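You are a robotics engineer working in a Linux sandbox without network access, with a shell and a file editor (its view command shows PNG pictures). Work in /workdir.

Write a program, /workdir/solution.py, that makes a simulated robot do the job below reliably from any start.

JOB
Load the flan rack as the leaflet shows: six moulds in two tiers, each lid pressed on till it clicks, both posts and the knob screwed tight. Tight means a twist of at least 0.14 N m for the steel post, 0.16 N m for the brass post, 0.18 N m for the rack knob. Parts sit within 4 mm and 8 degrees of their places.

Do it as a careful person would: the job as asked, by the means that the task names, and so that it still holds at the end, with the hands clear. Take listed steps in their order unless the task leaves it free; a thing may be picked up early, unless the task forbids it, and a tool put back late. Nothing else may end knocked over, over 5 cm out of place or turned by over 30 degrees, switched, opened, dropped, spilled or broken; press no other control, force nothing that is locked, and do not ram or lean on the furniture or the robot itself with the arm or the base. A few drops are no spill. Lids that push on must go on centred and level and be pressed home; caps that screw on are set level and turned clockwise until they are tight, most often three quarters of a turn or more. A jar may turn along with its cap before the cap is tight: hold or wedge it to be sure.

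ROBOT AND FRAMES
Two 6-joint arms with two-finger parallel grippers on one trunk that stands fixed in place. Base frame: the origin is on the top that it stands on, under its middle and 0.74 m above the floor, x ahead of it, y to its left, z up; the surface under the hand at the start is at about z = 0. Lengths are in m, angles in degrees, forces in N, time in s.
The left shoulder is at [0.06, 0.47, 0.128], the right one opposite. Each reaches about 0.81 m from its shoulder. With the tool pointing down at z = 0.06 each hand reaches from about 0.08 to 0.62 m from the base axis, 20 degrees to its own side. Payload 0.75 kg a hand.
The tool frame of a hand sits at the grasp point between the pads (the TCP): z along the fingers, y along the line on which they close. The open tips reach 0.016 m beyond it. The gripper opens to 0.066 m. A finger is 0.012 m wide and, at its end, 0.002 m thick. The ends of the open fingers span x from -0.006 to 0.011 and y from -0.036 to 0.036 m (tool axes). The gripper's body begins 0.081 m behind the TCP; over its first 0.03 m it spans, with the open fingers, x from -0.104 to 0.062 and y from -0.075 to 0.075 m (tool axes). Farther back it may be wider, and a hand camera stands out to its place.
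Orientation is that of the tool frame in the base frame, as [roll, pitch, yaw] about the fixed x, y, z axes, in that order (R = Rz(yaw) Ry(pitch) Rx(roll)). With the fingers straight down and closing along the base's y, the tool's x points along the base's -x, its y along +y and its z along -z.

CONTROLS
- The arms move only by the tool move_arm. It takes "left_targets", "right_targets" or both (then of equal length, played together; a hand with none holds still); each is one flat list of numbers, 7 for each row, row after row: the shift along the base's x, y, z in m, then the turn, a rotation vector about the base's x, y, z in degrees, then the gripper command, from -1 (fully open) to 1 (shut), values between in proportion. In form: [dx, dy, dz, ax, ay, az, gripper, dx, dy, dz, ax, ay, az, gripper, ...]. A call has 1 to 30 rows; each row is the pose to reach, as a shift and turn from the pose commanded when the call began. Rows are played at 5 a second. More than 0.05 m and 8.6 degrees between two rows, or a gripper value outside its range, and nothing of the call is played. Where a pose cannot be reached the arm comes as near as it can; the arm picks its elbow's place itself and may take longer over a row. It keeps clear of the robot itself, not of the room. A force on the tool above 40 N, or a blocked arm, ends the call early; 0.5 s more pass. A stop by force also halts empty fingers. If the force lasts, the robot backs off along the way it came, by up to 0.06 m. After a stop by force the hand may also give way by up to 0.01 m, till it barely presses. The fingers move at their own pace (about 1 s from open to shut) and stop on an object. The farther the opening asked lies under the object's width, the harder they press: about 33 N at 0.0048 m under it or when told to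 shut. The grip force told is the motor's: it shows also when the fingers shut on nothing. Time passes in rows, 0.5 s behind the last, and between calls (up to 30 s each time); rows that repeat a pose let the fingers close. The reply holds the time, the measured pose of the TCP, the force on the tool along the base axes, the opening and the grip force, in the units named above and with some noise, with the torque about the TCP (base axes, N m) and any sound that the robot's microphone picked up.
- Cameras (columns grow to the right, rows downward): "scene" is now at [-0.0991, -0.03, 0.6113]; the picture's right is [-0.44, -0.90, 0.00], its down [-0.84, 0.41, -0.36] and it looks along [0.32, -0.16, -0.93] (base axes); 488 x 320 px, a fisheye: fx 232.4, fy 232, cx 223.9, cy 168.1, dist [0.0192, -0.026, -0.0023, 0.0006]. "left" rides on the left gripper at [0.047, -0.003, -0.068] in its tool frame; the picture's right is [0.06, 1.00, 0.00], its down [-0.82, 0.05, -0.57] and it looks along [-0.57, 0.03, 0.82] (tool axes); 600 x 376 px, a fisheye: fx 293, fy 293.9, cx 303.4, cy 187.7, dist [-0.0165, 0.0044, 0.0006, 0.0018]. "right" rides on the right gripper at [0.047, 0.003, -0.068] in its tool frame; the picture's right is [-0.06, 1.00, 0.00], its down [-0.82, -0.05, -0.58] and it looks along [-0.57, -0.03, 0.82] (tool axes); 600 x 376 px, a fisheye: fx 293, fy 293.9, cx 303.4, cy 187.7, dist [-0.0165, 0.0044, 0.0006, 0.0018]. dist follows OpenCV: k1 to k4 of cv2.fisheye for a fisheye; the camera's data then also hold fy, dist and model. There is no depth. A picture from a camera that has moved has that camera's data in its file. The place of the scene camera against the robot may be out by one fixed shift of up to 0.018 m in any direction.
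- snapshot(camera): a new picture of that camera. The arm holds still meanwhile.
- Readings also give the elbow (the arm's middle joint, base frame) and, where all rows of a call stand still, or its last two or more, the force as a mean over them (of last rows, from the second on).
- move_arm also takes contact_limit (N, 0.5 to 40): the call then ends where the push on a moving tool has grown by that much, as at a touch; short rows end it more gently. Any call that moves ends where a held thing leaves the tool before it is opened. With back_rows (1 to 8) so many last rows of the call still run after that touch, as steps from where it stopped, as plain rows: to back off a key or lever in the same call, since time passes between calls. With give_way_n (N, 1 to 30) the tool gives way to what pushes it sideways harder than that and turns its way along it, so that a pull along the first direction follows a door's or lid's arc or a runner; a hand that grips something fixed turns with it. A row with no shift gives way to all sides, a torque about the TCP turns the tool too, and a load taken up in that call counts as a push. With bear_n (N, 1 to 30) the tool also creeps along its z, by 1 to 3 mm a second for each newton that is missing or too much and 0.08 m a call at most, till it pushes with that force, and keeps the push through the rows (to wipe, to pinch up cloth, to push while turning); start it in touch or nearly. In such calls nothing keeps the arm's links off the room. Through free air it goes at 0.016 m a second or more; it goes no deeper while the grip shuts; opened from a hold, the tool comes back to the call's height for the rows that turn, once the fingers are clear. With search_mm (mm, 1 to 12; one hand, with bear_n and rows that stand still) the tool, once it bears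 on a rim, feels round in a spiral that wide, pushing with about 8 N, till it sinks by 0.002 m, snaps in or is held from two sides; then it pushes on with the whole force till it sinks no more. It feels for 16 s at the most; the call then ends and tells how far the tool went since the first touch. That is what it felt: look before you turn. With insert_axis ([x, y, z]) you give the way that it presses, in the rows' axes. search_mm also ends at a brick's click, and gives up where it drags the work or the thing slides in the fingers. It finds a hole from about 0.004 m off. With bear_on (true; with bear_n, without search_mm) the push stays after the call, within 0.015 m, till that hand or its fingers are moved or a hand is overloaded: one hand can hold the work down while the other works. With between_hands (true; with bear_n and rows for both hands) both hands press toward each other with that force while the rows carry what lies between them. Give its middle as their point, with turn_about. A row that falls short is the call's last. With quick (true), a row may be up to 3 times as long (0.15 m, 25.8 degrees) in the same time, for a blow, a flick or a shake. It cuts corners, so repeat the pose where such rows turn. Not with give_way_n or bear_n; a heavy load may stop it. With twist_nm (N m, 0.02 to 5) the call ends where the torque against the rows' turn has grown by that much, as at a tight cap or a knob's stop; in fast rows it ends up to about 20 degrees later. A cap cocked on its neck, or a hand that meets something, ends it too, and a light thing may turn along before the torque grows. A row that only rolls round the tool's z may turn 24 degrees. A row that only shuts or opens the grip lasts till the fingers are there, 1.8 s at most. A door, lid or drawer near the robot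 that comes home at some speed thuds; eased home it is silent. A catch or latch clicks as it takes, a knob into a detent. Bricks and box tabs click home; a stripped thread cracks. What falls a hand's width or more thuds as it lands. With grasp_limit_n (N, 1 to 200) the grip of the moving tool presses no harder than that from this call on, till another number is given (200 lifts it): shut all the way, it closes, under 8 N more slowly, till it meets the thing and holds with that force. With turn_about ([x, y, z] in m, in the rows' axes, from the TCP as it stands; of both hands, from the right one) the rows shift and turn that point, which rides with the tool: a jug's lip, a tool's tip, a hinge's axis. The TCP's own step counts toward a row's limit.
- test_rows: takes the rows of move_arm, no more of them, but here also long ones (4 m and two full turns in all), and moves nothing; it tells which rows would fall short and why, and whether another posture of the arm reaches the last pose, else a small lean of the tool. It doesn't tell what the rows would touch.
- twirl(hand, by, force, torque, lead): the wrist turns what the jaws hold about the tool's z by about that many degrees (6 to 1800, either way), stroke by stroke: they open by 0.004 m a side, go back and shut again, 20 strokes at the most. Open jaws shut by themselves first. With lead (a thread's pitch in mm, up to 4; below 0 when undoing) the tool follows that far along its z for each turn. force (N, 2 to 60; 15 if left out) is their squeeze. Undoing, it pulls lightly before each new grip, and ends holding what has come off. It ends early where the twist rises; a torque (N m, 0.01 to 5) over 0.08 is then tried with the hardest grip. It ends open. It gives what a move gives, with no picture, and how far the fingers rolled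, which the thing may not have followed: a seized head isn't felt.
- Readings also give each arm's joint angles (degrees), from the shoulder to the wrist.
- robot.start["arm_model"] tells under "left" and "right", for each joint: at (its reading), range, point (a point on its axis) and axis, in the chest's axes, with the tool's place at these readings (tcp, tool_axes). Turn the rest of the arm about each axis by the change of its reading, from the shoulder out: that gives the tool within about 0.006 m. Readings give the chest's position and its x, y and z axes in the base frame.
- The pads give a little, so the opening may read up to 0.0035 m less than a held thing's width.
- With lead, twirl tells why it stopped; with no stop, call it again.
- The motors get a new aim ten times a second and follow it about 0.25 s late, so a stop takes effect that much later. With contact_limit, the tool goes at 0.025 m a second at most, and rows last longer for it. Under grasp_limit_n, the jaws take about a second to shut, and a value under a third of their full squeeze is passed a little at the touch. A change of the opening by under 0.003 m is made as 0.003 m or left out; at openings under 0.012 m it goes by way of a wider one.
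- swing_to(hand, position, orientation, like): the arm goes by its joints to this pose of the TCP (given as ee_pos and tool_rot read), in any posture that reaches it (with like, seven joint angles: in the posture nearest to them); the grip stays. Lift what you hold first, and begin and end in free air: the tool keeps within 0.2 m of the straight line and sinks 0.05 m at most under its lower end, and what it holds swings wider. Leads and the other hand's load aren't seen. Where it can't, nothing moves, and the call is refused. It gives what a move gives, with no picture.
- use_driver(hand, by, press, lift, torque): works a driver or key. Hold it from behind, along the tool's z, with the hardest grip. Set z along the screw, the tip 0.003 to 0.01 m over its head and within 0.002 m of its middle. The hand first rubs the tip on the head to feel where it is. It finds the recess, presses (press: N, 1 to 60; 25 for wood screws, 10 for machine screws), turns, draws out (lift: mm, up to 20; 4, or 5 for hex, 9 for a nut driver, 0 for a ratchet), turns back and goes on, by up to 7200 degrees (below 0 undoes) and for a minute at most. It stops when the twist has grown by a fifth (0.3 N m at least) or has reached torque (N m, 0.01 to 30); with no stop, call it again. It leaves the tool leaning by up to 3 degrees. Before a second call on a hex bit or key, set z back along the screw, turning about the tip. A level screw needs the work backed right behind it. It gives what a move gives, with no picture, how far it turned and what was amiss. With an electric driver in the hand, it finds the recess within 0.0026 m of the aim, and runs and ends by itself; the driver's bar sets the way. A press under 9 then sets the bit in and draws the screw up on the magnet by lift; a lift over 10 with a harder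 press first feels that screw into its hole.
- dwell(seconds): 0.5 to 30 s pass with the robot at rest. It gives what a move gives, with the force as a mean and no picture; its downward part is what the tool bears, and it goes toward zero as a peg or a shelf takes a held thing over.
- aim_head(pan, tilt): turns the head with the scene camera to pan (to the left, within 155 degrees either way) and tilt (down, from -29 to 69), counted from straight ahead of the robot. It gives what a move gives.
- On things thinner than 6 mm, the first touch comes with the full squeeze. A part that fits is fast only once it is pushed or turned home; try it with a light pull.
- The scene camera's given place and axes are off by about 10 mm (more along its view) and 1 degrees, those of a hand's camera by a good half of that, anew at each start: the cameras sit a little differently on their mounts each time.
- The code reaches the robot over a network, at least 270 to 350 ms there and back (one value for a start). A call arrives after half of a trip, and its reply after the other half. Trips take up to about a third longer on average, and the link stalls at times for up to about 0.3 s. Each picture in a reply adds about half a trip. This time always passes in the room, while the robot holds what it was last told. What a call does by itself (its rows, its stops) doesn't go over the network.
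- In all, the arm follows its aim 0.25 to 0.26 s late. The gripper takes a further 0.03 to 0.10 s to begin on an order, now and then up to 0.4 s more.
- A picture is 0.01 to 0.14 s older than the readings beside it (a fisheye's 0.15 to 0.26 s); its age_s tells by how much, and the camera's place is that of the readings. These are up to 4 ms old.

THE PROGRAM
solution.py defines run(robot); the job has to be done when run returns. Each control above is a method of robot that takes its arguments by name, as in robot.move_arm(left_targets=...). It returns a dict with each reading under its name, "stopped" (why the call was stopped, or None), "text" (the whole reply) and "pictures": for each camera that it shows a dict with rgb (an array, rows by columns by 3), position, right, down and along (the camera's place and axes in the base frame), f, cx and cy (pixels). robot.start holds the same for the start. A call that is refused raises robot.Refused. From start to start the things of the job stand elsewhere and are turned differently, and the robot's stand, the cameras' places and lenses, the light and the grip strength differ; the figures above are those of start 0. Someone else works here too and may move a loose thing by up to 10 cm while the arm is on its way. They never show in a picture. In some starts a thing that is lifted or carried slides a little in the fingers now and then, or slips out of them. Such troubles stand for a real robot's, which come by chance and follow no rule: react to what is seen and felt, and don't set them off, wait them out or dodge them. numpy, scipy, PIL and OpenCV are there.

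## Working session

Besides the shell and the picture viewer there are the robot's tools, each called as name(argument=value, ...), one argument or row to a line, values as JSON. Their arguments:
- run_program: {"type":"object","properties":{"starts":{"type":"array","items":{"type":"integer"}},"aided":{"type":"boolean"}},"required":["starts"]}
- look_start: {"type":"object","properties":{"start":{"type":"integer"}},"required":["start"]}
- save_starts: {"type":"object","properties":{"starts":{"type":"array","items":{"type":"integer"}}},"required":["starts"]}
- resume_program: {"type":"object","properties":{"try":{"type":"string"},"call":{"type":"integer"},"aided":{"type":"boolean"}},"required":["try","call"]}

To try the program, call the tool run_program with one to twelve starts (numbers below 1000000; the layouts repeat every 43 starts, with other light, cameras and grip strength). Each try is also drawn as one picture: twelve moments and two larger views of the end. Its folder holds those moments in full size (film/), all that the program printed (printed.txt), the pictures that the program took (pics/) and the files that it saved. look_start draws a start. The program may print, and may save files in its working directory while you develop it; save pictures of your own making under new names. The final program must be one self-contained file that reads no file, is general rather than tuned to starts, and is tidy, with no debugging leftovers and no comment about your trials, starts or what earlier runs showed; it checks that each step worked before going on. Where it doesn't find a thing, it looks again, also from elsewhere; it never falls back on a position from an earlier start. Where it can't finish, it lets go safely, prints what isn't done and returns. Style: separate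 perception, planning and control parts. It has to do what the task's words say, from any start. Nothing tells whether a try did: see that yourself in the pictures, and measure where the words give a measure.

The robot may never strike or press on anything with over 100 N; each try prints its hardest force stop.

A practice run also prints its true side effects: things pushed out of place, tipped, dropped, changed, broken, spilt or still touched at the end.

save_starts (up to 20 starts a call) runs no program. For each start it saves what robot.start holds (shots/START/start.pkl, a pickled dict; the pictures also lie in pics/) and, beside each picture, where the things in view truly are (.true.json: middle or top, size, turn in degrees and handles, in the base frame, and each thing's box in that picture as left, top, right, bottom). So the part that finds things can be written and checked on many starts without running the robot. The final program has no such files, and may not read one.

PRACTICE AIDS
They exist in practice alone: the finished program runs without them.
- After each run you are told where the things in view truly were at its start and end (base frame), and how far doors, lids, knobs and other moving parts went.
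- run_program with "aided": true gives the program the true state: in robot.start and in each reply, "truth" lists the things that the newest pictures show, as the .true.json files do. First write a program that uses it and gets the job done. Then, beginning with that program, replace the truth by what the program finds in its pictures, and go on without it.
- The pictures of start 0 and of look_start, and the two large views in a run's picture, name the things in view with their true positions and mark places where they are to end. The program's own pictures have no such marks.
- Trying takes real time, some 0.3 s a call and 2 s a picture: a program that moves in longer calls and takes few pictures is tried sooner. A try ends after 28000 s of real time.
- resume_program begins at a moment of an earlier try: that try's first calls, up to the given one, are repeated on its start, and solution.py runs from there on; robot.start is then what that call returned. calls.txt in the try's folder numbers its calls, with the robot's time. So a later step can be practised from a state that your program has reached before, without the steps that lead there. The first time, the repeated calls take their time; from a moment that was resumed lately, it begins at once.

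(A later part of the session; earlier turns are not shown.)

```bash
cd /workdir && cat src/d_search.py
```

```text
# ======================================================================================
# Perception: locating a part whose place is roughly known
# ======================================================================================
def edge_contrast(picture, edges, frames):
    """For each of many trial frames, how much of an edge shows at each model point (0 to 1)."""
    local = inverse(picture.pose) @ frames
    at = picture.pixels(edges.points @ local[:, :3, :3].transpose(0, 2, 1) + local[:, None, :3, 3])
    middle = local[len(local) // 2]
    along, outward = (picture.pixels(apply(middle, edges.points + 1e-4 * way))
                      - picture.pixels(apply(middle, edges.points)) for way in (edges.along, edges.outward))
    normal = along[:, ::-1] * [1, -1] / (np.linalg.norm(along, axis=1)[:, None] + 1e-12)
    normal *= np.where((outward * normal).sum(1) < 0, -1.5, 1.5)[:, None]
    image = picture.softened(edges.channel)
    outside, inside = picture.sample(image, at + normal), picture.sample(image, at - normal)
    slope = (outside - inside) / 3
    if edges.channel == 'colour':
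        slope = np.linalg.norm(slope, axis=-1) / ((outside + inside).mean(-1) / 2 + 10)
    slope = slope * edges.sign if edges.sign else np.abs(slope)
    return np.tanh(np.maximum(slope, 0) / (2 * edges.strength)) * picture.shows(at)


def frame_scores(picture, model, frames, blockers=()):
    """How well the model's edges show in each of the trial frames, which lie near the middle one."""
    middle, eye = frames[len(frames) // 2], picture.pose[:3, 3]
    scores = np.zeros(len(frames))
    for edges in model(apply(inverse(middle), eye)):
        edges = only(edges, ~behind(eye, apply(middle, edges.points), blockers))
        if len(edges.points):
            scores += edge_contrast(picture, edges, frames).sum(1)
    return scores


def best_frame(picture, model, frames, blockers=()):
    return frames[frame_scores(picture, model, frames, blockers).argmax()]


def shifted_frames(frame, *ranges):
    """The frame at every point of a grid of shifts along the base's axes."""
    shifts = np.stack(np.meshgrid(*ranges, indexing='ij'), -1).reshape(-1, 3)
    frames = np.tile(frame, (len(shifts), 1, 1))
    frames[:, :3, 3] += shifts
    return frames


def locate(picture, model, guess, sigma, blockers=(), reaches=(4, 3, 2, 2)):
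    eye = picture.pose[:3, 3]
    return fit_edges(picture, model, guess, sigma, reaches, lambda points: behind(eye, points, blockers))


def best_fit(fits):
    return max(fits, key=lambda fit: fit.support)


def with_pattern(picture, kind, frame, sigma, blockers=(), reaches=(4, 3, 2, 2)):
    """Locate a plate whose middle is known, turning it so that its rings and holes lie on those in the picture."""
    guesses = []
    for middle in span(kind.period / 2, 15 * DEG)[1:]:
        frames = np.array([turned(frame, middle + yaw) for yaw in span(7.5 * DEG, 0.75 * DEG)])
        scores = frame_scores(picture, kind.edges, frames, blockers)
        guesses.append((scores.max() - scores.mean(), frames[scores.argmax()]))
    guesses.sort(key=lambda guess: -guess[0])
    fit = best_fit(locate(picture, kind.edges, guess, sigma, blockers, reaches) for _, guess in guesses[:2])
    turn = yaw_of(inverse(frame) @ fit.pose)
    return fit._replace(pose=turned(fit.pose, wrap(turn, kind.period) - turn))


def sight(picture, kind, guess, blockers=(), tilt=0.4 * DEG):
    """Locate a part that stands or lies within a few millimetres of the guess."""
    flat, model = span(6 * MM, MM), kind.outline(guess)
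    guess = best_frame(picture, model, shifted_frames(guess, flat, flat, span(4.5 * MM, 1.5 * MM)), blockers)
    sigma = sigmas(3 * MM, 2 * MM, tilt, 3 * DEG if kind.period or lies(guess) else 1e-6)
    if kind.period:
        return with_pattern(picture, kind, guess, sigma, blockers)
    return locate(picture, model, guess, sigma, blockers)


def fallen_poses(kind, place):
    """The ways in which a dropped part comes to rest on this place: on its side, propped up, or on top of others."""
    def resting(tilt, way):
        turn, foot = rot(tilt * heading(way + np.pi / 2)), kind.solids[0][0] * np.sin(tilt)
        return pose(place + foot * UP - turn[:, 2] * [1, 1, 0] * kind.height / 2, turn)

    if kind.prone:
        return [resting(kind.prone, way) for way in np.arange(0, 360, 4) * DEG]
    return ([resting(tilt * DEG, way) for tilt in range(4, 29, 4) for way in np.arange(0, 2 * np.pi, 4.5 / tilt)]
            + [upright(place + height * UP) for height in np.arange(0, 50, 4) * MM])


def search_fallen(picture, kind, place, blockers=()):
    """Locate a part that has fallen near this place on the ground."""
    flat, guesses = span(30 * MM, 2 * MM), []
    for frame in fallen_poses(kind, place):
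        frames = shifted_frames(frame, flat, flat, [0])
        scores = frame_scores(picture, kind.outline(frame), frames, blockers)
        guesses.append((scores.max(), frames[scores.argmax()]))
    guesses.sort(key=lambda guess: -guess[0])
    sigma = sigmas(3 * MM, (3 if kind.prone else 10) * MM, 4 * DEG, 3 * DEG)
    fit = best_fit(locate(picture, kind.outline(guess), guess, sigma, blockers, (6, 4, 3, 2, 2))
                   for _, guess in guesses[:8])
    return with_pattern(picture, kind, fit.pose, sigmas(MM, MM, DEG, 3 * DEG), blockers) if kind.period else fit


def slipped_holds(hold, tips):
    """The hold slid along the pads by every small amount, and tipped between them by each of these angles."""
    slips = np.array(list(product(span(10 * MM, MM), span(12 * MM, MM), tips)))
    pads = TIP - [0, 0, 6 * MM]
    changes = np.tile(np.eye(4), (len(slips), 1, 1))
    changes[:, :3, :3] = Rotation.from_rotvec(slips[:, 2:] * [0, 1, 0]).as_matrix()
    changes[:, :3, 3] = pads - changes[:, :3, :3] @ pads + slips[:, [0, 0, 1]] * [1, 0, 1]
    return changes @ hold


def sight_held(picture, kind, tool, hold):
    """Locate a part in the fingers. That it has slid, tipped or turned is believed only if it shows clearly."""
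    def refined(guess, reaches):
        return locate(picture, kind.held_edges, guess, sigmas(2 * MM, 2 * MM, 2 * DEG), reaches=reaches)

    fit = refined(tool @ hold, (6, 4, 3, 2, 2))
    guesses = [best_frame(picture, kind.held_edges, tool @ slipped_holds(hold, middle + span(3 * DEG, 1.5 * DEG)))
               for middle in span(15 * DEG, 7.5 * DEG)]
    slipped = best_fit(refined(guess, (4, 3, 2, 2)) for guess in guesses)
    if slipped.support > fit.support + (0.12 if fit.support > 0.5 else 0):
        fit = slipped
    return with_pattern(picture, kind, fit.pose, sigmas(MM, MM, 0.5 * DEG, 3 * DEG)) if kind.period else fit


def sight_rack(picture, rack, blockers=(), guess=None):
    """Locate the base by all that shows of the rack."""
    guess, flat = rack.level_pose() if guess is None else guess, span(9.6 * MM, 1.2 * MM)
    guess = best_frame(picture, rack.edges, shifted_frames(guess, flat, flat, [0]), blockers)
    return locate(picture, rack.edges, guess, sigmas(4 * MM, 3 * MM, 0.5 * DEG, 3 * DEG), blockers, (8, 4, 3, 2, 2))


def search_rack(picture, rack, blockers):
    """Locate the base of a rack that may have been pushed aside and turned."""
    fit = sight_rack(picture, rack, blockers)
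    if fit.support > 0.6:
        return fit
    flat = span(0.11, 3 * MM)
    guess = best_frame(picture, rack.edges, shifted_frames(rack.level_pose(), flat, flat, [0]))
    guess = best_frame(picture, rack.edges, np.array([turned(guess, yaw) for yaw in span(58 * DEG, 2 * DEG)]))
    return best_fit([fit, sight_rack(picture, rack, blockers, guess)])


# ======================================================================================
# Perception: searching the table
# ======================================================================================
class Grid:
    """Places on the table, rows along x and columns along y."""

    STEP = 2 * MM

    def __init__(self, low, high):
        xs, ys = (np.arange(a, b, self.STEP) for a, b in zip(low[:2], high))
        self.points = np.stack(np.meshgrid(xs, ys, [0.0], indexing='ij'), -1)[:, :, 0]
        self.shape = self.points.shape[:2]

    def distances(self, centre):
        return np.hypot(self.points[..., 0] - centre[0], self.points[..., 1] - centre[1])

    def view(self, picture, channel, height):
        """The picture redrawn on the level plane at this height, and where it shows that plane."""
        pixels, eye = picture.project(self.points + height * UP), picture.pose[:3, 3]
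        steep = self.distances(eye) < 1.7 * (eye[2] - height)
        return picture.sample(picture.channel(channel), pixels), picture.shows(pixels) & steep


TABLE = Grid((-0.1, -0.7), (0.72, 0.7))

# From above, each part shows discs (heights, radii in mm) that differ from what lies around them
# in one of the ways listed. A flan is yellow, or else bleached by a highlight.
Look = namedtuple('Look', 'contrasts heights inside outside')
LOOKS = {
    RINGED: Look({'yellow': -0.15}, [5], 80, 100),
    BASE: Look({'yellow': -0.15}, [14], 80, 100),
    SHELF: Look({'yellow': -0.15}, [2], 80, 100),
    COVER: Look({'warm': -0.6}, [2], 80, 100),
    MOULD: Look({'yellow': 0.3, 'shade': 0.5}, [41], 20, 32),
    LID: Look({'red': 0.6}, [5], 24, 36),
    KNOB: Look({'lively': -0.8}, [22], 10, 24),
    STEEL: Look({'yellow': -0.12}, [69], 4, 16),
    BRASS: Look({'yellow': 0.25}, [12, 32, 52], 3, 17),
}
FALLEN_LOOKS = {
    MOULD: Look({'yellow': -0.12}, [35], 11, 38),
    STEEL: Look({'yellow': -0.12}, [12], 3, 42),
    BRASS: Look({'yellow': 0.25}, [10], 3, 38),
}


def likeness(pictures, look, grid, level=TRAY_FLOOR / 2):
    """For each place, how much of this look it has (up to 1). Steep views count most."""
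    total, weight = np.zeros((2,) + grid.shape, np.float32)
    pad = int(look.outside * MM / grid.STEP) + 2

    def samples(image, angle):
        """The padded image inside and outside the disc, on two opposite sides."""
        corners = [pad + np.round(radius * MM / grid.STEP * heading(angle + half)[:2]).astype(int)
                   for half in (0, np.pi) for radius in (look.inside, look.outside)]
        return [image[row:row + grid.shape[0], column:column + grid.shape[1]] for row, column in corners]

    def excess(image, angle):
        a, beside_a, b, beside_b = samples(image, angle)
        return np.minimum(a - beside_a, b - beside_b)

    for picture, height in product(pictures, look.heights):
        views = [grid.view(picture, channel, level + height * MM) for channel in look.contrasts]
        images = [np.pad(cv2.GaussianBlur(values, (0, 0), 1.1) / contrast, pad)
                  for (values, _), contrast in zip(views, look.contrasts.values())]
        seen, eye = np.pad(views[0][1], pad), picture.pose[:3, 3]
        steepness = (1 + (grid.distances(eye) / (eye[2] - level)) ** 2) ** -2
        for angle in np.arange(8) * np.pi / 8:
            counts = steepness * np.all(samples(seen, angle), axis=0)
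            total += counts * np.tanh(np.max([excess(image, angle) for image in images], axis=0))
            weight += counts
    return total / (weight + 1.5 * len(look.heights))


def peaks(score, grid, spacing, count, least):
    """The best places on a score map, at least spacing apart."""
    score, found = score.copy(), []
    while len(found) < count and score.max() > least:
        found.append(grid.points[np.unravel_index(score.argmax(), grid.shape)])
        score[grid.distances(found[-1]) < spacing] = least
    return found


def likeliest_place(picture, kind, near, within):
    """The place near the given one that looks most like such a part, or None."""
    half = within + LOOKS[kind].outside * MM
    grid = Grid(near - half, near + half)
    places = peaks(likeness([picture], LOOKS[kind], grid, near[2]) * (grid.distances(near) < within), grid, 0, 1, 0.15)
    return places[0] + near[2] * UP if places else None


def sight_plate(picture, kind, near, yaw=0.0):
    """Locate a plate from a rough place, with a camera whose tilt may be off."""
    def rim(eye):
        return kind.edges(eye)[:1]

    place = likeliest_place(picture, kind, near, 0.07)
    guess = upright(near if place is None else place, yaw)
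    guess = best_frame(picture, rim, shifted_frames(guess, *[span(12 * MM, 2 * MM)] * 3))
    guess = locate(picture, rim, guess, sigmas(10 * MM, 10 * MM, 4 * DEG), reaches=(8, 6, 4, 3)).pose
    return with_pattern(picture, kind, guess, sigmas(10 * MM, 10 * MM, 4 * DEG, 4 * DEG), reaches=(6, 4, 3, 2, 2))


def best_sighting(pictures, place, sighting):
    """The best fit that sighting(picture) gives in those pictures that show most around the place."""
    around = place + 70 * MM * heading(np.arange(24) * 15 * DEG)
    pictures = sorted(pictures, key=lambda picture: flat_distance(picture.pose[:3, 3], place)
                      - picture.shows(picture.project(around)).mean())
    return max(map(sighting, pictures[:3]), key=lambda fit: fit.support * fit.matches)


def find_plates(pictures):
    """Rough places of the base and the shelf: the two ringed plates, the base nearer the middle."""
    fits, around = [], 50 * MM * heading(np.arange(12) * 30 * DEG)
    for picture in pictures:
        for place in peaks(likeness([picture], LOOKS[RINGED], TABLE), TABLE, 0.15, 3, 0.35):
            is_blue = np.median(picture.sample(picture.channel('warm'), picture.project(place + around))) < -0.15
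            if not is_blue:
                fits.append(sight_plate(picture, RINGED, place + TRAY_FLOOR * UP))
    places = []
    for fit in sorted(fits, key=lambda fit: -fit.support):
        if fit.support > 0.5 and all(flat_distance(fit.pose[:3, 3], place) > 0.15 for place in places):
            places.append(fit.pose[:3, 3] * [1, 1, 0])
    if len(places) < 2:
        raise Trouble('the base and the shelf are not both in view')
    return sorted(places[:2], key=lambda place: abs(place[1]))


def hide_things(pictures, things):
    around = heading(np.arange(24) * 15 * DEG)
    for picture, (frame, radius, low, high) in product(pictures, solids_of(things)):
        rims = np.vstack([(radius + 3 * MM) * around + height * UP for height in (low, high)])
        hull = cv2.convexHull(picture.project(apply(frame, rims)).round().astype(np.int32))
        cv2.fillConvexPoly(picture.hidden, hull, 1)


def depth_in(mask):
    return cv2.distanceTransform(mask.astype(np.uint8), cv2.DIST_L2, 5) * Grid.STEP


def grown(mask, distance):
    """The mask widened by this distance; narrowed if it is negative."""
    return depth_in(~mask) <= distance if distance > 0 else depth_in(mask) > -distance


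class Ground:
    """What covers the table: bare wood, trays, or something foreign that has to be kept clear of."""

    def __init__(self, pictures, things):
        seen_by, floor_by, tray_by = np.zeros((3,) + TABLE.shape)
        for camera in {picture.camera for picture in pictures}:
            views = [(*TABLE.view(picture, 'yellow', 3 * MM), TABLE.view(picture, 'red', 3 * MM)[0])
                     for picture in pictures if picture.camera == camera]
            colours = np.vstack([np.c_[yellow[seen], red[seen]] for yellow, seen, red in views])
            wood = np.median(colours[(colours[:, 0] > 0.38) & (colours[:, 1] > 0.14)], axis=0)
            for yellow, seen, red in views:
                floor = seen & (cv2.blur(yellow, (3, 3)) > wood[0] - 0.2)
                seen_by += seen
                floor_by += floor
                tray_by += floor & (cv2.blur(red, (3, 3)) < wood[1] - 0.17)
        floor = floor_by > 0.4 * seen_by
        tray = floor & (tray_by > 0.5 * floor_by)
        covered = [TABLE.distances(thing.position) < thing.kind.radius + 10 * MM for thing in things]
        labels = cv2.connectedComponents(grown(np.any([floor] + covered, axis=0), -6 * MM).astype(np.uint8))[1]
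        self.table = grown(grown(labels == 1 + np.bincount(labels.ravel())[1:].argmax(), 31 * MM), -25 * MM)
        self.tray = grown(grown(tray, -4 * MM), 4 * MM) & self.table
        self.wood = floor & self.table & ~tray
        self.foreign = grown(grown((seen_by > 0) & ~self.table, -10 * MM), 10 * MM)

    def level(self, place, radius):
        """The height of what a part stands on, judged by what lies around it."""
        around = np.abs(TABLE.distances(place) - radius - 15 * MM) < 5 * MM
        return TRAY_FLOOR if self.tray[around].sum() > self.wood[around].sum() else 0.0


def take_stock(pictures, known, shoulders):
    """Find the ground and the loose parts, other than those that are known."""
    hide_things(pictures, known)
    free = TABLE.distances((0, 0)) > TRUNK_RADIUS + 20 * MM
    for shoulder in shoulders:
        free &= TABLE.distances(shoulder) > MOUNT_RADIUS
    found, ground = [], None
    for kind, count in STOCK.items():
        if kind.twist and ground is None:
            ground = Ground(pictures, known + found)
            free &= grown(ground.table, -8 * MM)
        count -= sum(thing.kind is kind for thing in known)
        places = peaks(likeness(pictures, LOOKS[kind], TABLE) * free, TABLE, 1.8 * kind.radius, count, 0.35) if count else []
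        things = [Thing(kind, upright(place + TRAY_FLOOR / 2 * UP)) for place in places]
        for thing in things if kind.period else ():
            fit = best_sighting(pictures, thing.position, partial(sight_plate, kind=kind, near=thing.position))
            thing.pose = turned(thing.pose, yaw_of(fit.pose))
        hide_things(pictures, things)
        found += things
    for thing in found:
        thing.pose[2, 3] = ground.level(thing.position, thing.kind.radius)
    return ground, found


# ======================================================================================
# Perception: the errors in the arms' readings
# ======================================================================================
def solve_calibration(kin, mount, sightings, height):
    """Joint offsets and camera mount that make several sightings of one plate agree.

    A sighting is the joints' readings and the camera's pose in the plate's frame. Also gives
    the plate's pose.
    """
    first = kin.forward(sightings[0][0]) @ mount @ inverse(sightings[0][1])
    plate = upright([*first[:2, 3], height], yaw_of(first))
    aligned = []
    for q, camera in sightings:
        turn = yaw_of(kin.forward(q) @ mount @ inverse(camera)) - yaw_of(plate)
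        aligned.append((q, upright((0, 0, 0), turn - wrap(turn, BASE.period)) @ camera))
    noise = sigmas(0.3 * MM, 0.3 * MM, 0.1 * DEG, 0.1 * DEG)
    prior = np.r_[np.array([0.6, 0.6, 0.6, 2, 2, 2]) * DEG, [0.2 * MM] * 3, np.array([0.15, 0.4, 0.15]) * DEG,
                  sigmas(30 * MM, MM, 1e-5, 1)]

    def misses(scaled):
        x = scaled * prior
        return np.concatenate([step_between(kin.forward(q + x[:6]) @ nudged(mount, x[6:12]),
                                            nudged(plate, x[12:]) @ camera) / noise
                               for q, camera in aligned] + [scaled])

    result = least_squares(misses, np.zeros(18))
    if np.sqrt(np.mean(result.fun ** 2)) > 2.5:
        raise Trouble('the views of a plate do not agree')
    x = result.x * prior
    return x[:6], nudged(mount, x[6:12]), nudged(plate, x[12:])


def shoulder_errors(shoulders, sightings):
    """The turn of each arm about its shoulder that brings their sightings of the base together."""
    slopes = np.array([[*np.cross(UP, seen[:3, 3] - shoulder)[:2], 1] for shoulder, seen in zip(shoulders, sightings)])
    miss = np.r_[(sightings[1] - sightings[0])[:2, 3], wrap(yaw_of(sightings[1]) - yaw_of(sightings[0]), BASE.period)]
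    noise = np.array([2 * MM, 2 * MM, 0.6 * DEG])
    system = np.vstack([slopes.T * [1, -1] / noise[:, None], np.eye(2) / (1.5 * DEG)])
    return np.linalg.lstsq(system, np.r_[miss / noise, 0, 0], rcond=None)[0]
```

```bash
cd /workdir && cat src/e_plan.py src/f_arm.py
```

```text
# ======================================================================================
# Planning
# ======================================================================================
# Obstacles are upright cylinders, one to a row: x, y, radius, top, and how much they count.
# A Move is the way in which one arm takes a thing to a target: grasp is the tool's pose in the
# thing's frame, and turn is by how much the thing ends turned against the target's frame.
Move = namedtuple('Move', 'cost arm thing grasp turn')
COMFORT = 13 * MM
HOVER = 14 * MM
STAGING_COST, SHUNNING_COST = 45, 200
TRUNK = np.array([[0, 0, TRUNK_RADIUS + 5 * MM, 1.0, 1]])


def part_obstacles(things):
    return np.array([[*frame[:2, 3], radius, frame[2, 3] + top, 1]
                     for frame, radius, _, top in solids_of(things)]).reshape(-1, 5)


def ground_obstacles(ground):
    """Foreign things are of unknown height: they are taken to rise steeply from their outline."""
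    depth, places = depth_in(ground.foreign)[::8, ::8], TABLE.points[::8, ::8]
    keep = (depth > 6 * MM) & (depth < 0.16) & (flat_distance(places.T, (0, 0)).T > TRUNK_RADIUS + 40 * MM)
    rows = np.ones(keep.sum())
    return np.vstack([TRUNK, np.c_[places[keep][:, :2], 9 * MM * rows, np.maximum(1.75 * depth[keep], 0.11), 0.1 * rows]])


def hand_points(gap):
    """Points on the underside of the fingers, the gripper's body, its outrigger and its camera."""
    points = []
    for side in (1, -1):
        front, back, outer_back, outer_front = finger_corners(gap, side, np.arange(0, 97, 8) * MM)
        points += [front, back, *np.linspace(outer_back, outer_front, 4)]
    for first, last, half, z in ((-40, 40, 75, -81), (-110, -50, 35, -95), (34, 64, 17, -62)):
        xs, ys = np.linspace(first, last, (last - first) // 14 + 2), np.linspace(-half, half, half // 7 + 2)
        points.append(np.array(list(product(xs, ys, [z]))) * MM)
    return np.vstack(points)


def load_points(kind, hold):
    return apply(hold, np.vstack([radius * heading(np.arange(0, 2 * np.pi, 12 * MM / max(radius, 15 * MM))) + low * UP
                                  for radius, low, _ in kind.solids]))


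def spacings(tools, points, obstacles, margin):
    """For each pose, point and nearby obstacle: how far beside and how far above it the point is."""
    at = (points @ tools[:, :3, :3].transpose(0, 2, 1) + tools[:, None, :3, 3]).astype(np.float32)
    away = np.linalg.norm(tools[:, None, :2, 3] - obstacles[:, :2], axis=2).min(0) - obstacles[:, 2]
    near = obstacles[(away < 0.16) & (obstacles[:, 3] + margin > at[..., 2].min())].astype(np.float32)
    beside = np.hypot(at[..., 0, None] - near[:, 0], at[..., 1, None] - near[:, 1]) - near[:, 2]
    return beside, at[..., 2, None] - near[:, 3], near[:, 4]


def lift_needed(tools, points, obstacles, margin):
    beside, above, _ = spacings(tools, points, obstacles, margin + 5 * MM)
    return np.where(beside < margin, margin + 5 * MM - above, 0).max((1, 2), initial=0)


def pose_costs(kin, tools, points, obstacles, rise):
    """How awkward it is to work at each pose: crowded, stretched or twisted; infinite if out of reach."""
    spare = kin.longest - np.maximum(kin.stretch(tools), kin.stretch(pose(rise * UP) @ tools))
    rolls = np.abs([kin.roll(tool) for tool in tools])
    wrists = (tools @ kin.wrist)[:, :2] - kin.shoulder[:2]
    nearest = np.clip(-wrists @ kin.shoulder[:2] / (wrists ** 2).sum(1), 0, 1)[:, None] * wrists + kin.shoulder[:2]
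    usable = (spare > 2 * MM) & (rolls < 150 * DEG) & (np.linalg.norm(nearest, axis=1) > TRUNK_RADIUS + 50 * MM)
    costs = np.where(usable, 0.1 * (np.maximum(22 * MM - spare, 0) / MM) ** 2 + (rolls / (30 * DEG)) ** 2, np.inf)
    if usable.any():
        beside, above, weights = spacings(tools[usable], points, obstacles, COMFORT)
        costs[usable] += (np.maximum(COMFORT - np.maximum(beside, above).min(1), 0) / MM) ** 2 @ weights
    return costs


def resemblance(tools, others):
    """For each pose, how many of the others are much like it."""
    others = np.reshape(others, (-1, 4, 4))
    near = np.linalg.norm(tools[:, None, :3, 3] - others[:, :3, 3], axis=2) < 20 * MM
    return (near & (np.einsum('aij,bij->ab', tools[:, :3, :3], others[:, :3, :3]) > 1 + 2 * np.cos(25 * DEG))).sum(1)


def grasp_of(kind, yaw, lean):
    """The tool's pose in the part's frame. What is to be screwed is taken on the wrist's axis."""
    rotation, tip = tool_rotation(yaw, lean), TIP * [not kind.twist, 1, 1]
    return pose((kind.tips + 6 * MM * abs(np.sin(lean))) * UP - rotation @ tip, rotation)


def plan_move(arm, thing, target, obstacles, into_seat):
    """The least awkward way for this arm to take the thing to the target; None if there is none."""
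    kind, yaws = thing.kind, np.arange(36) * 10 * DEG
    points, alike = hand_points(kind.opening), max(round(kind.period / (10 * DEG)), 1)
    rise = max(kind.clear, kind.entry + 6 * MM if into_seat else 0)
    most = 0 if into_seat and kind.twist else kind.lean
    best = None
    for lean in sorted(span(most, 4 * DEG), key=abs):
        extra = abs(lean) / DEG * (3 if lean > 0 else 4)
        if lean < -16.1 * DEG or (best and extra >= best.cost):
            continue
        grasps = np.array([grasp_of(kind, yaw, lean) for yaw in yaws])
        take, put = (pose_costs(arm.kin, frame @ grasps, points, obstacles, height).reshape(-1, alike)
                     for frame, height in ((thing.pose, kind.clear + 15 * MM), (target, rise)))
        take += SHUNNING_COST * resemblance(thing.pose @ grasps, arm.shunned).reshape(-1, alike)
        costs = take.min(0) + put.min(0) + extra
        k = costs.argmin()
        if costs[k] < (best.cost if best else np.inf):
            taken, laid = take[:, k].argmin() * alike + k, put[:, k].argmin() * alike + k
            best = Move(costs[k], arm, thing, grasps[taken], yaws[laid] - yaws[taken])
    return best


def cheapest(moves):
    return min(filter(None, moves), key=lambda move: move.cost, default=None)


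def free_spots(ground, things, kind, shoulders, count=6):
    """Roomy places on the bare table, as near to all these shoulders as may be."""
    room = depth_in(ground.wood) + 20 * MM
    for x, y, radius, top, _ in np.vstack([TRUNK, part_obstacles(things)]):
        room = np.minimum(room, TABLE.distances((x, y)) - radius - min(top, 0.15) / 4)
    farthest = np.max([TABLE.distances(shoulder) for shoulder in shoulders], axis=0)
    usable = (depth_in(ground.wood) > kind.radius + 8 * MM) & (room > kind.radius + 5 * MM)
    return peaks(usable * (1 + np.minimum(room, 0.075) - np.maximum(farthest - 0.53, 0)), TABLE, 30 * MM, count, 0)


def viewpoint(kin, thing, tool, obstacles):
    """A pose from which the camera sees the thing well, turned like the given one if it can be."""
    kind, azimuth = thing.kind, kin.azimuth(thing.position)
    ahead = TIP + [-0.25 * kind.radius, 0, max(35 * MM, 1.25 * kind.radius)]
    for rotation in [tool[:3, :3]] + [tool_rotation(azimuth, lean * DEG) for lean in range(0, 50, 8)]:
        view = pose(thing.position + kind.height * UP - rotation @ ahead, rotation)
        view = raised(view, lift_needed(view[None], hand_points(FULL_GAP), obstacles, 6 * MM)[0])
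        if kin.stretch(view) < kin.longest - 3 * MM and abs(kin.roll(view)) < 160 * DEG:
            return view
    raise Trouble('there is no place from which to see the %s' % kind.name)


def between(kin, start, end, pace, bulge=0.0, split=1):
    """Poses one row apart from start to end, easing off at the end; split divides each row.

    The hand turns the way round that the wrist allows; bulge bends the way to the left.
    """
    turn = kin.roll(end) - kin.roll(start) + wrap(kin.azimuth(end @ kin.wrist) - kin.azimuth(start @ kin.wrist))
    shift = end[:3, 3] - start[:3, 3]
    rest = rotvec(rot(-turn * UP) @ end[:3, :3] @ start[:3, :3].T)
    side = np.cross(UP, shift) / (np.hypot(*shift[:2]) + 1e-9)
    count = int(np.ceil(max(np.hypot(np.linalg.norm(shift), np.pi * bulge) / pace,
                            np.hypot(turn / 6.5, np.linalg.norm(rest) / 5) / DEG, 1e-3)))
    parts = np.r_[np.arange(count), [count - 0.4, count - 0.1] if count > 1 else [], count] / count
    parts = np.interp(np.arange((len(parts) - 1) * split + 1) / split, np.arange(len(parts)), parts)
    return np.array([pose(start[:3, 3] + part * shift + bulge * np.sin(np.pi * part) * side,
                          rot(part * turn * UP) @ rot(part * rest) @ start[:3, :3]) for part in parts])


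def route(kin, start, goal, points, obstacles, pace=28 * MM):
    """Poses that lead up, over or round the obstacles as low as may be, and down to the goal."""
    bulges = (0, 0.05, -0.05, 0.1, -0.1, 0.15, -0.15) if flat_distance(start[:3, 3], goal[:3, 3]) > 0.06 else (0,)
    for margin in (15 * MM, 9 * MM, 4 * MM, MM):
        best, best_cost = None, np.inf
        for bulge in bulges:
            if 2 * abs(bulge) > best_cost:
                break
            fine = between(kin, start, goal, pace, bulge, split=3)
            lifts = lift_needed(fine, points, obstacles, margin)
            tools, rows = fine[::3], np.arange(len(fine[::3]))
            needs = tools[:, 2, 3] + maximum_filter1d(lifts, 5)[::3]
            heights = (needs - pace * np.abs(rows[:, None] - rows)).max(1)
            heights = np.minimum(np.maximum.accumulate(heights), np.maximum.accumulate(heights[::-1])[::-1])
            cost = 2 * abs(bulge) + 4 * (heights.max() - tools[:, 2, 3].max())
            tools[:, 2, 3] = heights
            if cost < best_cost and kin.stretch(tools).max() < kin.longest:
                best, best_cost = tools, cost
        if best is not None:
            return [*between(kin, start, best[0], pace)[1:], *best[1:], *between(kin, best[-1], goal, pace)[1:]]
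    raise Trouble('there is no way past the things on the table')


def overview_poses(kin, variant):
    """Poses from which a hand's camera sees its half of the table; each variant has others."""
    side = np.sign(kin.shoulder[1])
    ahead, outward, turn = [(0, 0, 0), (0.025, 0.02, -8), (-0.01, -0.02, 8)][variant % 3]
    return [pose([x + ahead, side * (y + outward), 0.25], tool_rotation(side * (yaw + turn) * DEG, lean * DEG))
            for x, y, yaw, lean in ((0.33, 0.4, 0, 0), (0.42, 0.3, 0, 8), (0.35, 0.1, 0, 10), (0.25, 0.09, 0, 0),
                                    (0.28, 0.25, 0, 0), (0.17, 0.17, 0, -8), (0.13, 0.23, -165, -4),
                                    (0.11, 0.31, 0, -12), (0.2, 0.42, 0, 0))]


def calibration_poses(kin, place):
    rotations = [tool_rotation(kin.azimuth(place) + yaw * DEG, lean * DEG)
                 for yaw, lean in ((0, 8), (70, 0), (0, -10), (-70, 0), (0, 20))]
    return [pose(place + BASE_TOP * UP - rotation @ [-25 * MM, 0, 0.13], rotation) for rotation in rotations]


def park_pose(kin):
    return pose([0.22, 0.37 * np.sign(kin.shoulder[1]), 0.24], tool_rotation(0))


# ======================================================================================
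# Control: one arm
# ======================================================================================
SHOULDER, WRIST_ROLL = np.eye(6)[[1, 5]]


class Arm:
    """Moves one arm, allowing for its joints' friction and sag and for errors in its readings.

    q is what the joints read and aim what their motors were told. A joint comes to rest short
    of its aim by its friction, its sag and a remainder, the bias, which is learnt on the way;
    lead is that part of the aim which makes up for friction.
    hold is the pose of the held thing in the tool's frame; shunned lists grasps that have failed.
    """

    FRICTION = np.array([0.27, 0.66, 0.5, 0.15, 0.17, 0.4]) * DEG
    SAG = np.array([0, 2.3, 2.1, 0, 0, 0]) * DEG
    STIFFNESS = np.array([43, 265, 227, 10, 37, 10])
    ROLL_RANGE = 162 * DEG
    SNUG = 0.07

    def __init__(self, robot, side):
        self.robot, self.side = robot, side
        self.kin = Kinematics(robot.start['arm_model'][side], np.array(robot.start['chest position']))
        self.offsets, self.grip = np.zeros(6), -1.0
        self.held = self.hold = None
        self.sounds, self.idle_twists, self.shunned = [], [], []
        self.read(robot.start)
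        self.mount = inverse(self.tool) @ Picture(robot.start['pictures'][side]).pose
        self.guess_aim()

    def read(self, reply):
        def value(name):
            return np.array(reply[self.side + '_' + name], float)
        seed = value('joint angles')[Kinematics.JOINTS] * DEG
        turn = Rotation.from_euler('xyz', value('tool_rot'), degrees=True).as_matrix()
        exact = self.kin.solve(pose(value('ee_pos'), turn), seed)
        self.q = seed if exact is None or np.abs(exact - seed).max() > 0.3 * DEG else exact
        self.gap, self.squeeze = float(value('finger_gap')), float(value('grip_force'))
        self.twist = -value('wrist_torque') @ turn[:, 2]
        if reply.get('heard'):
            self.sounds.append(str(reply['heard']))

    @property
    def tool(self):
        return self.kin.forward(self.q + self.offsets)

    def points(self):
        """Points on the hand and on what it holds, in the tool's frame."""
        hand = hand_points(max(self.gap, FULL_GAP * (1 - self.grip) / 2))
        return np.vstack([hand, load_points(self.held.kind, self.hold)]) if self.held else hand

    def pin(self, picture):
        """Give one of this arm's pictures its camera's pose by the present calibration."""
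        tool = self.kin.forward(picture.joints + self.offsets)
        picture.pose = tool @ self.mount
        hide_fingers(picture, tool, picture.gap)
        return picture

    def look(self):
        data = self.robot.snapshot(camera=self.side)['pictures'][self.side]
        return self.pin(Picture(data, self.side, self.q, self.gap))

    def sag(self, q):
        return -self.kin.chain(q)[1][2] * self.SAG

    def lag(self):
        return self.aim + self.sag(self.q) - self.q

    def guess_aim(self):
        """After a call that moved the motors' aim by itself, take it to lie where the arm rests."""
        self.aim, self.bias, self.lead, self.aim_known = self.q - self.sag(self.q), np.zeros(6), np.zeros(6), False

    def relax(self):
        """Aim the motors at where the arm is, so that it presses on nothing."""
        aim, self.lead = self.q - self.sag(self.q), np.zeros(6)
        if self.aim_known:
            return self.play([aim + self.bias])
        target = self.kin.forward(aim)
        angles = Rotation.from_matrix(target[:3, :3]).as_euler('xyz', degrees=True)
        try:
            self.read(self.robot.swing_to(hand=self.side, position=target[:3, 3].tolist(),
                                          orientation=angles.tolist(), like=np.insert(aim / DEG, 2, 0).tolist()))
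        except self.robot.Refused:
            return
        self.aim, self.bias, self.aim_known = aim, np.zeros(6), True

    def send(self, steps, aim, **options):
        """Play rows of shifts and turns that end at this aim."""
        rows = np.array([[*step[:3], *step[3:] / DEG, self.grip] for step in steps])
        try:
            reply = self.robot.move_arm(**{self.side + '_targets': rows.ravel().tolist()}, **options)
        except self.robot.Refused as refusal:
            raise Trouble('a move of the %s arm was refused: %s' % (self.side, refusal))
        self.read(reply)
        self.aim = aim
        if reply['stopped'] or 'out of reach' in reply['text']:
            self.guess_aim()
        if reply['stopped']:
            raise Trouble('the %s arm was stopped: %s' % (self.side, reply['stopped']))

    def play(self, aims, **options):
        start = self.kin.forward(self.aim)
        self.send([step_between(start, self.kin.forward(aim)) for aim in aims], aims[-1], **options)

    def posture(self, tool, seed):
        """The joint readings, near the seed, that give this pose."""
        q = self.kin.solve(tool, seed + self.offsets)
        if q is None or q[2] < 0.6 * self.kin.STRAIGHTEST or np.any(
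                (q - self.offsets < self.kin.low + 5 * DEG) | (q - self.offsets > self.kin.high - 5 * DEG)):
            raise Trouble('the %s arm cannot reach there' % self.side)
        return q - self.offsets

    def track(self, postures):
        """Lead each joint through the postures, its aim running ahead by what friction takes.

        A joint that is to stand still keeps its aim, less that lead.
        """
        level, last, aims = self.aim - self.lead + self.sag(self.q), self.q, []
        self.lead = np.zeros(6)
        for q in postures:
            moves = np.abs(q - last) > 0.02 * DEG
            self.lead = np.where(moves, np.sign(q - last) * self.FRICTION, self.lead)
            last, level = np.where(moves, q, last), np.where(moves, q + self.bias, level)
            aims.append(level - self.sag(last) + self.lead)
        self.play(aims)

    def bound_bias(self):
        """The bias, as far as it agrees with where the free arm has come to rest."""
        return np.clip(self.bias, self.lag() - self.FRICTION, self.lag() + self.FRICTION)

    def follow(self, tools, touching=False):
        """Go through poses that are one row apart. Only a way through free air tells the bias."""
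        postures = [self.q]
        for tool in tools:
            postures.append(self.posture(tool, postures[-1]))
        for first in range(1, len(postures), 29):
            start, stretch = self.q, postures[first:first + 29]
            self.track(stretch + stretch[-1:])
            if not touching:
                last_step = stretch[-1] - ([start] * 4 + stretch)[-4]
                sure = (np.abs(last_step) > 0.25 * DEG) & (np.abs(self.q - start) > 0.15 * DEG)
                self.bias = np.where(sure, self.lag() - np.sign(last_step) * self.FRICTION, self.bound_bias())

    def move(self, target, pace=30 * MM, touching=False):
        self.follow(between(self.kin, self.tool, target, pace)[1:], touching)

    def slopes(self, point):
        """How a point that rides with the tool moves with each joint."""
        tool, jacobian = self.kin.chain(self.q + self.offsets)
        return jacobian[:3] + np.cross(jacobian[3:].T, tool[:3, :3] @ point).T

    def settle(self, target, point=TIP, way=UP, tolerance=0.5 * MM):
        """Bring a point of the tool onto the line that leads this way to its place in the target pose.

        Only the wrist bends for it, since the large joints go by jerks of some millimetres.
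        """
        for _ in range(6):
            slopes = self.slopes(point)[:, 3:5]
            turns = np.linalg.solve(np.c_[slopes, way], apply(target, point) - apply(self.tool, point))[:2]
            turns *= np.abs(turns) * np.linalg.norm(slopes, axis=0) > tolerance
            if not turns.any():
                break
            self.track([self.q + np.r_[0, 0, 0, np.clip(turns, -DEG, DEG), 0]] * 2)
            self.bias = self.bound_bias()

    def centre(self, target):
        """Bring the fingers, which are near this pose, closely to it."""
        miss = step_between(self.tool, target)
        if np.linalg.norm(miss[:3]) > 3.5 * MM or np.linalg.norm(miss[3:5]) > DEG:
            self.move(target, 5 * MM)
        self.settle(target)

    def dip_way(self, point):
        """How a point of the tool moves in a dip, for each unit of height."""
        return self.slopes(point)[:, 1] / self.slopes(point)[2, 1]

    def dip(self, point, rise, short):
        """Raise or lower a point of the tool by the shoulder alone. The other joints stick, so it keeps its line.

        It may end short by so much, where it meets something; if it stops sooner, it is aimed farther.
        """
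        slope = self.slopes(point)[2, 1]
        goal = self.q[1] + rise / slope
        for _ in range(3):
            turn, count = SHOULDER * (goal - self.q[1]), int(abs(rise) / (3 * MM)) + 1
            self.track([self.q + turn * min(k + 1, count) / count for k in range(count + 1)])
            if (goal - self.q[1]) * slope * np.sign(rise) < short:
                return
            self.bias = self.bias + SHOULDER * np.clip(goal - self.q[1], -0.4 * DEG, 0.4 * DEG)

    def before_dip(self, target, point, rise):
        """The pose from which a dip by rise leads to the target."""
        q = self.posture(target, self.q) + self.offsets
        return self.kin.forward(q + SHOULDER * rise / self.slopes(point)[2, 1])

    def press(self, force):
        """Come down on what lies just under the finger tips, and bear on it for a moment with about this force.

        Each joint is aimed on by as much as its share of the force bends it, so that nothing is pushed sideways.
        """
        slopes = self.slopes(TIP)[2]
        rest = np.where(SHOULDER, self.q - self.sag(self.q) + self.bias, self.aim - self.lead)
        touch = rest - SHOULDER * (np.sign(slopes[1]) * self.FRICTION + 3 * MM / slopes[1])
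        self.lead = np.zeros(6)
        self.play([touch - share * force * slopes / self.STIFFNESS
                   for share in (0, 0, 0.25, 0.5, 0.75, 1, 1, 1, 1, 0.66, 0.33, 0)] + [rest] * 2)

    def roll_left(self, way):
        """How far the wrist can still roll clockwise (way 1) or back (way -1), seen from above."""
        return self.ROLL_RANGE - way * self.kin.spin * self.aim[5]

    def roll(self, angle):
        count = max(int(np.ceil(abs(angle) / (20 * DEG))), 1)
        axis = self.kin.forward(self.aim)[:3, 2]
        self.send([np.r_[0, 0, 0, axis * angle * k / count] for k in range(1, count + 1)],
                  self.aim + WRIST_ROLL * self.kin.spin * angle)

    def wind(self, goal, stride):
        """Roll clockwise by strides, and in small steps once it goes hard, till the twist has reached the goal.

        It also ends where the fingers slip or the wrist runs out. Gives the last three twists, over and
        above the wrist's own friction; fewer if the thing has only just come snug or still runs free.
        """
        twists, gap = [], self.gap
        while len(twists) < 7 and abs(self.gap - gap) < MM and not (len(twists) > 2 and np.mean(twists[-3:]) > goal):
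            step = min(stride if not twists else 4 * DEG if twists[-1] < goal else DEG, self.roll_left(1))
            if step < 0.9 * DEG:
                break
            self.roll(step)
            twists.append(self.twist - np.mean(self.idle_twists))
            if np.mean(twists) < self.SNUG:
                self.idle_twists.append(self.twist)
                twists = []
        return twists[-3:]

    def clicked(self):
        return any('snap' in sound or 'click' in sound for sound in self.sounds)

    def aim_fingers(self, gap):
        """The fingers go to this gap in the course of the next move."""
        self.grip = 1 - 2 * gap / FULL_GAP

    def open(self, gap):
        self.relax()
        self.aim_fingers(gap)
        self.held = None
        for _ in range(3):
            self.play([self.aim] * 2)
            if self.gap > gap - 4 * MM:
                return
        raise Trouble('the %s hand does not open' % self.side)

    def shut(self, squeeze):
        self.relax()
        self.aim_fingers(0)
        for _ in range(3):
            self.play([self.aim] * 3, grasp_limit_n=squeeze)
            if self.squeeze > 0.6 * min(squeeze, 30):
                return

    def grips(self, kind):
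        return self.grip > 0.99 and kind.width - 5 * MM < self.gap < kind.width + 4 * MM
```

```bash
cd /workdir && sed -n 1,290p src/g_job.py
```

```text
# ======================================================================================
# The job
# ======================================================================================
TIER = [MOULD] * 3 + [LID] * 3
LEAFLET = TIER + [STEEL, SHELF, BRASS] + TIER + [COVER, KNOB]
ATTEMPTS = 6
SURE = 0.35
TWIST_MARGIN = 0.035
THREAD_PLAY = 14 * MM


class Job:
    """Knows where the rack and the loose parts are, and works through the leaflet."""

    def __init__(self, robot):
        self.arms = [Arm(robot, 'left'), Arm(robot, 'right')]
        self.shoulders = [arm.kin.shoulder for arm in self.arms]
        self.rack = self.ground = self.slack = None
        self.loose, self.doubts, self.fixed, self.surveys = [], [], TRUNK, 0

    # ---------------------------------------------------------------- getting about
    def obstacles(self, without=None):
        things = self.loose + (self.rack.parts if self.rack else [])
        held = [arm.held for arm in self.arms]
        return np.vstack([self.fixed, part_obstacles(t for t in things if t is not without and t not in held)])

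    def park(self, arm):
        goal = park_pose(arm.kin)
        if np.linalg.norm(step_between(arm.tool, goal)[:3]) > 30 * MM:
            arm.follow(route(arm.kin, arm.tool, goal, arm.points(), self.obstacles()))

    def travel(self, arm, goal, avoiding=()):
        for other in self.arms:
            if other is not arm:
                self.park(other)
        arm.follow(route(arm.kin, arm.tool, goal, arm.points(), np.vstack([self.obstacles(), *avoiding])))

    # ---------------------------------------------------------------- finding things
    def overview(self):
        pictures = []
        for arm in self.arms:
            arm.aim_fingers(FULL_GAP)
            for tool in overview_poses(arm.kin, self.surveys):
                self.travel(arm, tool)
                pictures.append(arm.look())
        self.surveys += 1
        return pictures

    def pinned(self, pictures):
        return [arm.pin(picture) for arm in self.arms for picture in pictures if picture.camera == arm.side]

    def circle_plate(self, arm, kind, place):
        """Sightings of a plate from several sides."""
        sightings = []
        for tool in calibration_poses(arm.kin, place):
            if arm.kin.stretch(tool) < arm.kin.longest:
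                self.travel(arm, tool)
                picture = arm.look()
                fit = sight_plate(picture, kind, place)
                if fit.support > 0.5:
                    sightings.append((picture.joints, inverse(fit.pose) @ picture.pose))
        if len(sightings) < 4:
            raise Trouble('the %s does not show well enough' % kind.name)
        return sightings

    def prepare(self):
        """Calibrate the arms, one on the base and one on the shelf, and take stock of the table."""
        pictures = self.overview()
        for arm in self.arms:
            own = [picture for picture in pictures if picture.camera == arm.side]
            arm.mount = finger_mount(own, arm.kin, arm.offsets)
        places = find_plates(self.pinned(pictures))
        arms = sorted(self.arms, key=lambda arm: flat_distance(arm.kin.shoulder, places[0])
                      - flat_distance(arm.kin.shoulder, places[1]))
        plates = [Thing(kind, upright(place)) for kind, place in zip((BASE, SHELF), places)]
        sightings = [self.circle_plate(arm, plate.kind, plate.position) for arm, plate in zip(arms, plates)]
        mounts = [arm.mount for arm in arms]
        for _ in range(2):
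            ground = Ground(self.pinned(pictures), plates)
            for arm, plate, seen, mount in zip(arms, plates, sightings, mounts):
                arm.offsets, arm.mount, plate.pose = solve_calibration(
                    arm.kin, mount, seen, ground.level(plate.position, PLATE_RADIUS))
        base = plates[0]
        second = best_sighting([picture for picture in self.pinned(pictures) if picture.camera == arms[1].side],
                               base.position, partial(sight_plate, kind=BASE, near=base.position))
        if second.support < 0.5:
            raise Trouble('the %s hand does not see the base' % arms[1].side)
        turns = shoulder_errors([arm.kin.shoulder for arm in arms], [base.pose, second.pose])
        for arm, turn in zip(arms, turns):
            arm.offsets[0] += turn * arm.kin.swing
        base.pose = upright(arms[0].kin.shoulder, turns[0]) @ pose(-arms[0].kin.shoulder) @ base.pose
        self.rack = Rack(base)
        self.note_stock(self.pinned(pictures))

    def astray(self):
        """The parts that lie on the rack, but not in their places."""
        return [thing for thing in self.loose if self.rack.bears(thing)]

    def note_stock(self, pictures):
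        self.ground, found = take_stock(pictures, self.rack.parts + self.astray(), self.shoulders)
        self.loose, self.fixed = self.astray() + found, ground_obstacles(self.ground)

    def survey(self):
        """Look over the whole table again."""
        pictures = self.overview()
        fit = best_sighting(pictures, self.rack.base.position,
                            partial(search_rack, rack=self.rack, blockers=solids_of(self.astray())))
        if not self.astray():
            if fit.support < SURE:
                raise Trouble('the rack is not in view')
            self.rack.move_to(fit.pose)
        self.note_stock(pictures)

    def others(self, thing):
        return solids_of(other for other in self.loose + self.rack.parts if other is not thing)

    def refind(self, arm, thing, within):
        """Update the place of a loose thing from a new picture."""
        picture, guess = arm.look(), thing.pose
        place = likeliest_place(picture, thing.kind, thing.position, within) if within else None
        if place is not None:
            guess = upright(place, yaw_of(guess))
        fit = sight(picture, thing.kind, guess, self.others(thing), (8 if self.rack.bears(thing) else 0.4) * DEG)
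        if fit.support < SURE:
            self.loose.remove(thing)
            raise Trouble('the %s is not where it was seen' % thing.kind.name)
        thing.pose = upright(fit.pose[:3, 3], yaw_of(fit.pose))

    def see_rack(self, picture, blockers=()):
        """The base's pose as this picture shows it."""
        fit = sight_rack(picture, self.rack, [*blockers, *solids_of(
            thing for thing in self.loose if all(thing is not arm.held for arm in self.arms))])
        if fit.support < SURE:
            raise Trouble('the rack is not where it was seen')
        return fit.pose

    def see_hold(self, arm, picture):
        """Note how the held thing sits in the fingers now; tells whether that shows."""
        fit = sight_held(picture, arm.held.kind, arm.tool, arm.hold)
        if not arm.grips(arm.held.kind):
            raise Trouble('the %s has left the hand' % arm.held.kind.name)
        if fit.support > SURE:
            arm.hold = inverse(arm.tool) @ fit.pose
        return fit.support > SURE

    def preview(self, move, seat):
        """Look at the seat with the empty hand, turned as it will be when it brings the part."""
        arm, kind = move.arm, move.thing.kind
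        arm.aim_fingers(FULL_GAP)
        tool = raised(turned(self.rack.base.pose @ seat, move.turn) @ move.grasp, kind.entry)
        self.hover(arm, tool, lift_needed(tool[None], hand_points(FULL_GAP), self.obstacles(), 4 * MM)[0])
        picture = arm.look()
        self.rack.move_to(self.see_rack(picture))
        if kind is LID:
            mould = self.rack.open_mould()
            fit = locate(picture, MOULD.edges, mould.pose, sigmas(2 * MM, 0.3 * MM, 0.1 * DEG), self.others(mould),
                         (8, 4, 3, 2, 2))
            if fit.support < SURE:
                raise Trouble('the mould that is to get its lid does not show')
            mould.pose = fit.pose

    # ---------------------------------------------------------------- choosing
    def best_move(self, things, target, into_seat):
        return cheapest(plan_move(arm, thing, target, self.obstacles(thing), into_seat)
                        for thing in things for arm in self.arms)

    def choose(self, kind, target):
        """The next move for a part of this kind: to its seat, or to a spot on the table.

        A part that is astray goes home first; one that the wrong hand reaches goes to a spot for the other.
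        """
        for thing in self.astray():
            move = self.best_move([thing], thing.home, False)
            if move is None:
                raise Trouble('neither hand can take the %s off the rack' % thing.kind.name)
            return move, thing.home
        things = [thing for thing in self.loose if thing.kind is kind]
        things = [thing for thing in things if thing.staged] or things
        if not things:
            raise Trouble('no %s is in view' % kind.name)
        direct = self.best_move(things, target, True)
        if direct and (things[0].staged or tilt_of(-direct.grasp) < 9 * DEG):
            return direct, None
        spots = free_spots(self.ground, self.loose + self.rack.parts, kind, self.shoulders)
        second = self.best_move([Thing(kind, upright(spot)) for spot in spots], target, True)
        first = second and self.best_move(things, second.thing.pose, False)
        if first and (not direct or first.cost + second.cost + STAGING_COST < direct.cost):
            return first, second.thing.pose
        if not direct:
            raise Trouble('neither hand can bring the %s to its place' % kind.name)
        return direct, None

    # ---------------------------------------------------------------- taking and putting
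    def grasp(self, arm, thing, grasp):
        """From over the thing, bring the fingers round it and shut them."""
        kind, tool = thing.kind, thing.pose @ grasp
        arm.shunned.append(tool)
        arm.move(raised(tool, kind.clear - 5 * MM), 10 * MM)
        arm.settle(tool, tolerance=1.5 * MM)
        arm.move(tool, 10 * MM)
        arm.centre(tool)
        if np.linalg.norm(step_between(arm.tool, tool)[:3]) > 5 * MM:
            raise Trouble('the fingers do not get round the %s' % kind.name)
        arm.hold = inverse(arm.tool) @ thing.pose
        arm.hold[1, 3] -= apply(arm.hold, kind.tips * UP)[1]
        arm.shut(kind.squeeze)
        if not arm.grips(kind):
            raise Trouble('the fingers have not got the %s' % kind.name)
        arm.shunned.pop()

    def take(self, move, target, into_seat):
        """Look at the thing from near by and pick it up; gives the move as it then stands."""
        arm, thing, kind = move.arm, move.thing, move.thing.kind
        arm.aim_fingers(FULL_GAP)
        anywhere_near = part_obstacles([thing]) + [0, 0, 0.1, 0, 0]
        self.travel(arm, viewpoint(arm.kin, thing, thing.pose @ move.grasp, self.obstacles()), [anywhere_near])
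        self.refind(arm, thing, 30 * MM)
        move = plan_move(arm, thing, target, self.obstacles(thing), into_seat)
        if move is None:
            raise Trouble('the %s is out of reach' % kind.name)
        arm.aim_fingers(kind.opening)
        self.travel(arm, raised(thing.pose @ move.grasp, kind.clear))
        self.refind(arm, thing, 0)
        self.grasp(arm, thing, move.grasp)
        arm.held, thing.home = thing, thing.pose if into_seat else turned(target, move.turn)
        arm.move(raised(arm.tool, 28 * MM if self.rack.bears(thing) else 22 * MM), 10 * MM)
        return move

    def hover(self, arm, tool, height):
        """Go over a pose of the tool, by some way more than the height if the arm reaches there."""
        poses = [raised(tool, height + extra) for extra in (HOVER, 10 * MM, 6 * MM)]
        self.travel(arm, next((p for p in poses if arm.kin.stretch(p) < arm.kin.longest - MM), poses[-1]))

    def release(self, arm, thing):
        """Open the fingers and raise them straight up till they are clear of the thing."""
        arm.open(thing.kind.opening)
        rise = thing.position[2] + thing.kind.height + 8 * MM - apply(arm.tool, TIP)[2]
        if rise > 0:
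            arm.move(raised(arm.tool, rise), 10 * MM)

    def lay_down(self, arm):
        """Put the held thing on the table, at its home."""
        thing = arm.held
        self.hover(arm, thing.home @ inverse(arm.hold), 8 * MM)
        self.see_hold(arm, arm.look())
        tool = thing.home @ inverse(arm.hold)
        arm.move(raised(tool, 5 * MM), 6 * MM)
        arm.move(raised(tool, -3 * MM), 2 * MM, touching=True)
        thing.pose = thing.home
        self.release(arm, thing)

    def enter(self, arm, kind, tool, reach):
        """Dip the part in the fingers into the mouth of its seat; tells whether it has gone in.

        Where it lands on the rim, it is lifted and tried again, first in the same spot, then around it.
        """
        foot, drop = arm.hold[:3, 3], min(kind.entry - kind.rest, 6 * MM)
        mouth = raised(tool, kind.entry)

        def height():
            return apply(arm.tool, foot)[2] - apply(mouth, foot)[2]

        arm.move(arm.before_dip(mouth, foot, 5 * MM), 6 * MM)
        arm.sounds.clear()
        rim = -np.inf
        for shift in [np.zeros(3)] * 2 + list(reach * heading(np.array([0, 180, 120, 300, 60, 240]) * DEG)):
            arm.settle(pose(shift) @ mouth, foot, arm.dip_way(foot))
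            arm.dip(foot, -7 * MM - height(), 9 * MM)
            if kind is LID:
                arm.press(10)
            rim = max(rim, height())
            if arm.clicked() or height() < max(-0.5 * drop, rim - 0.7 * drop):
                return True
            arm.dip(foot, 5 * MM - height(), 2.5 * MM)
        return False

    def sink(self, arm, kind, tool):
        """Lower the part, which has entered its seat, all the way."""
        def height():
            return step_between(tool, arm.tool)[2]

        if kind.period:
            arm.move(raised(tool, -2 * MM), 2.5 * MM, touching=True)
            arm.press(3)
        elif height() > kind.rest + 0.5 * MM:
            arm.dip(arm.hold[:3, 3], kind.rest - 2 * MM - height(), 5 * MM)
        if not -6 * MM < height() < kind.rest + 3.5 * MM:
            raise Trouble('the %s does not go into its seat' % kind.name)
```

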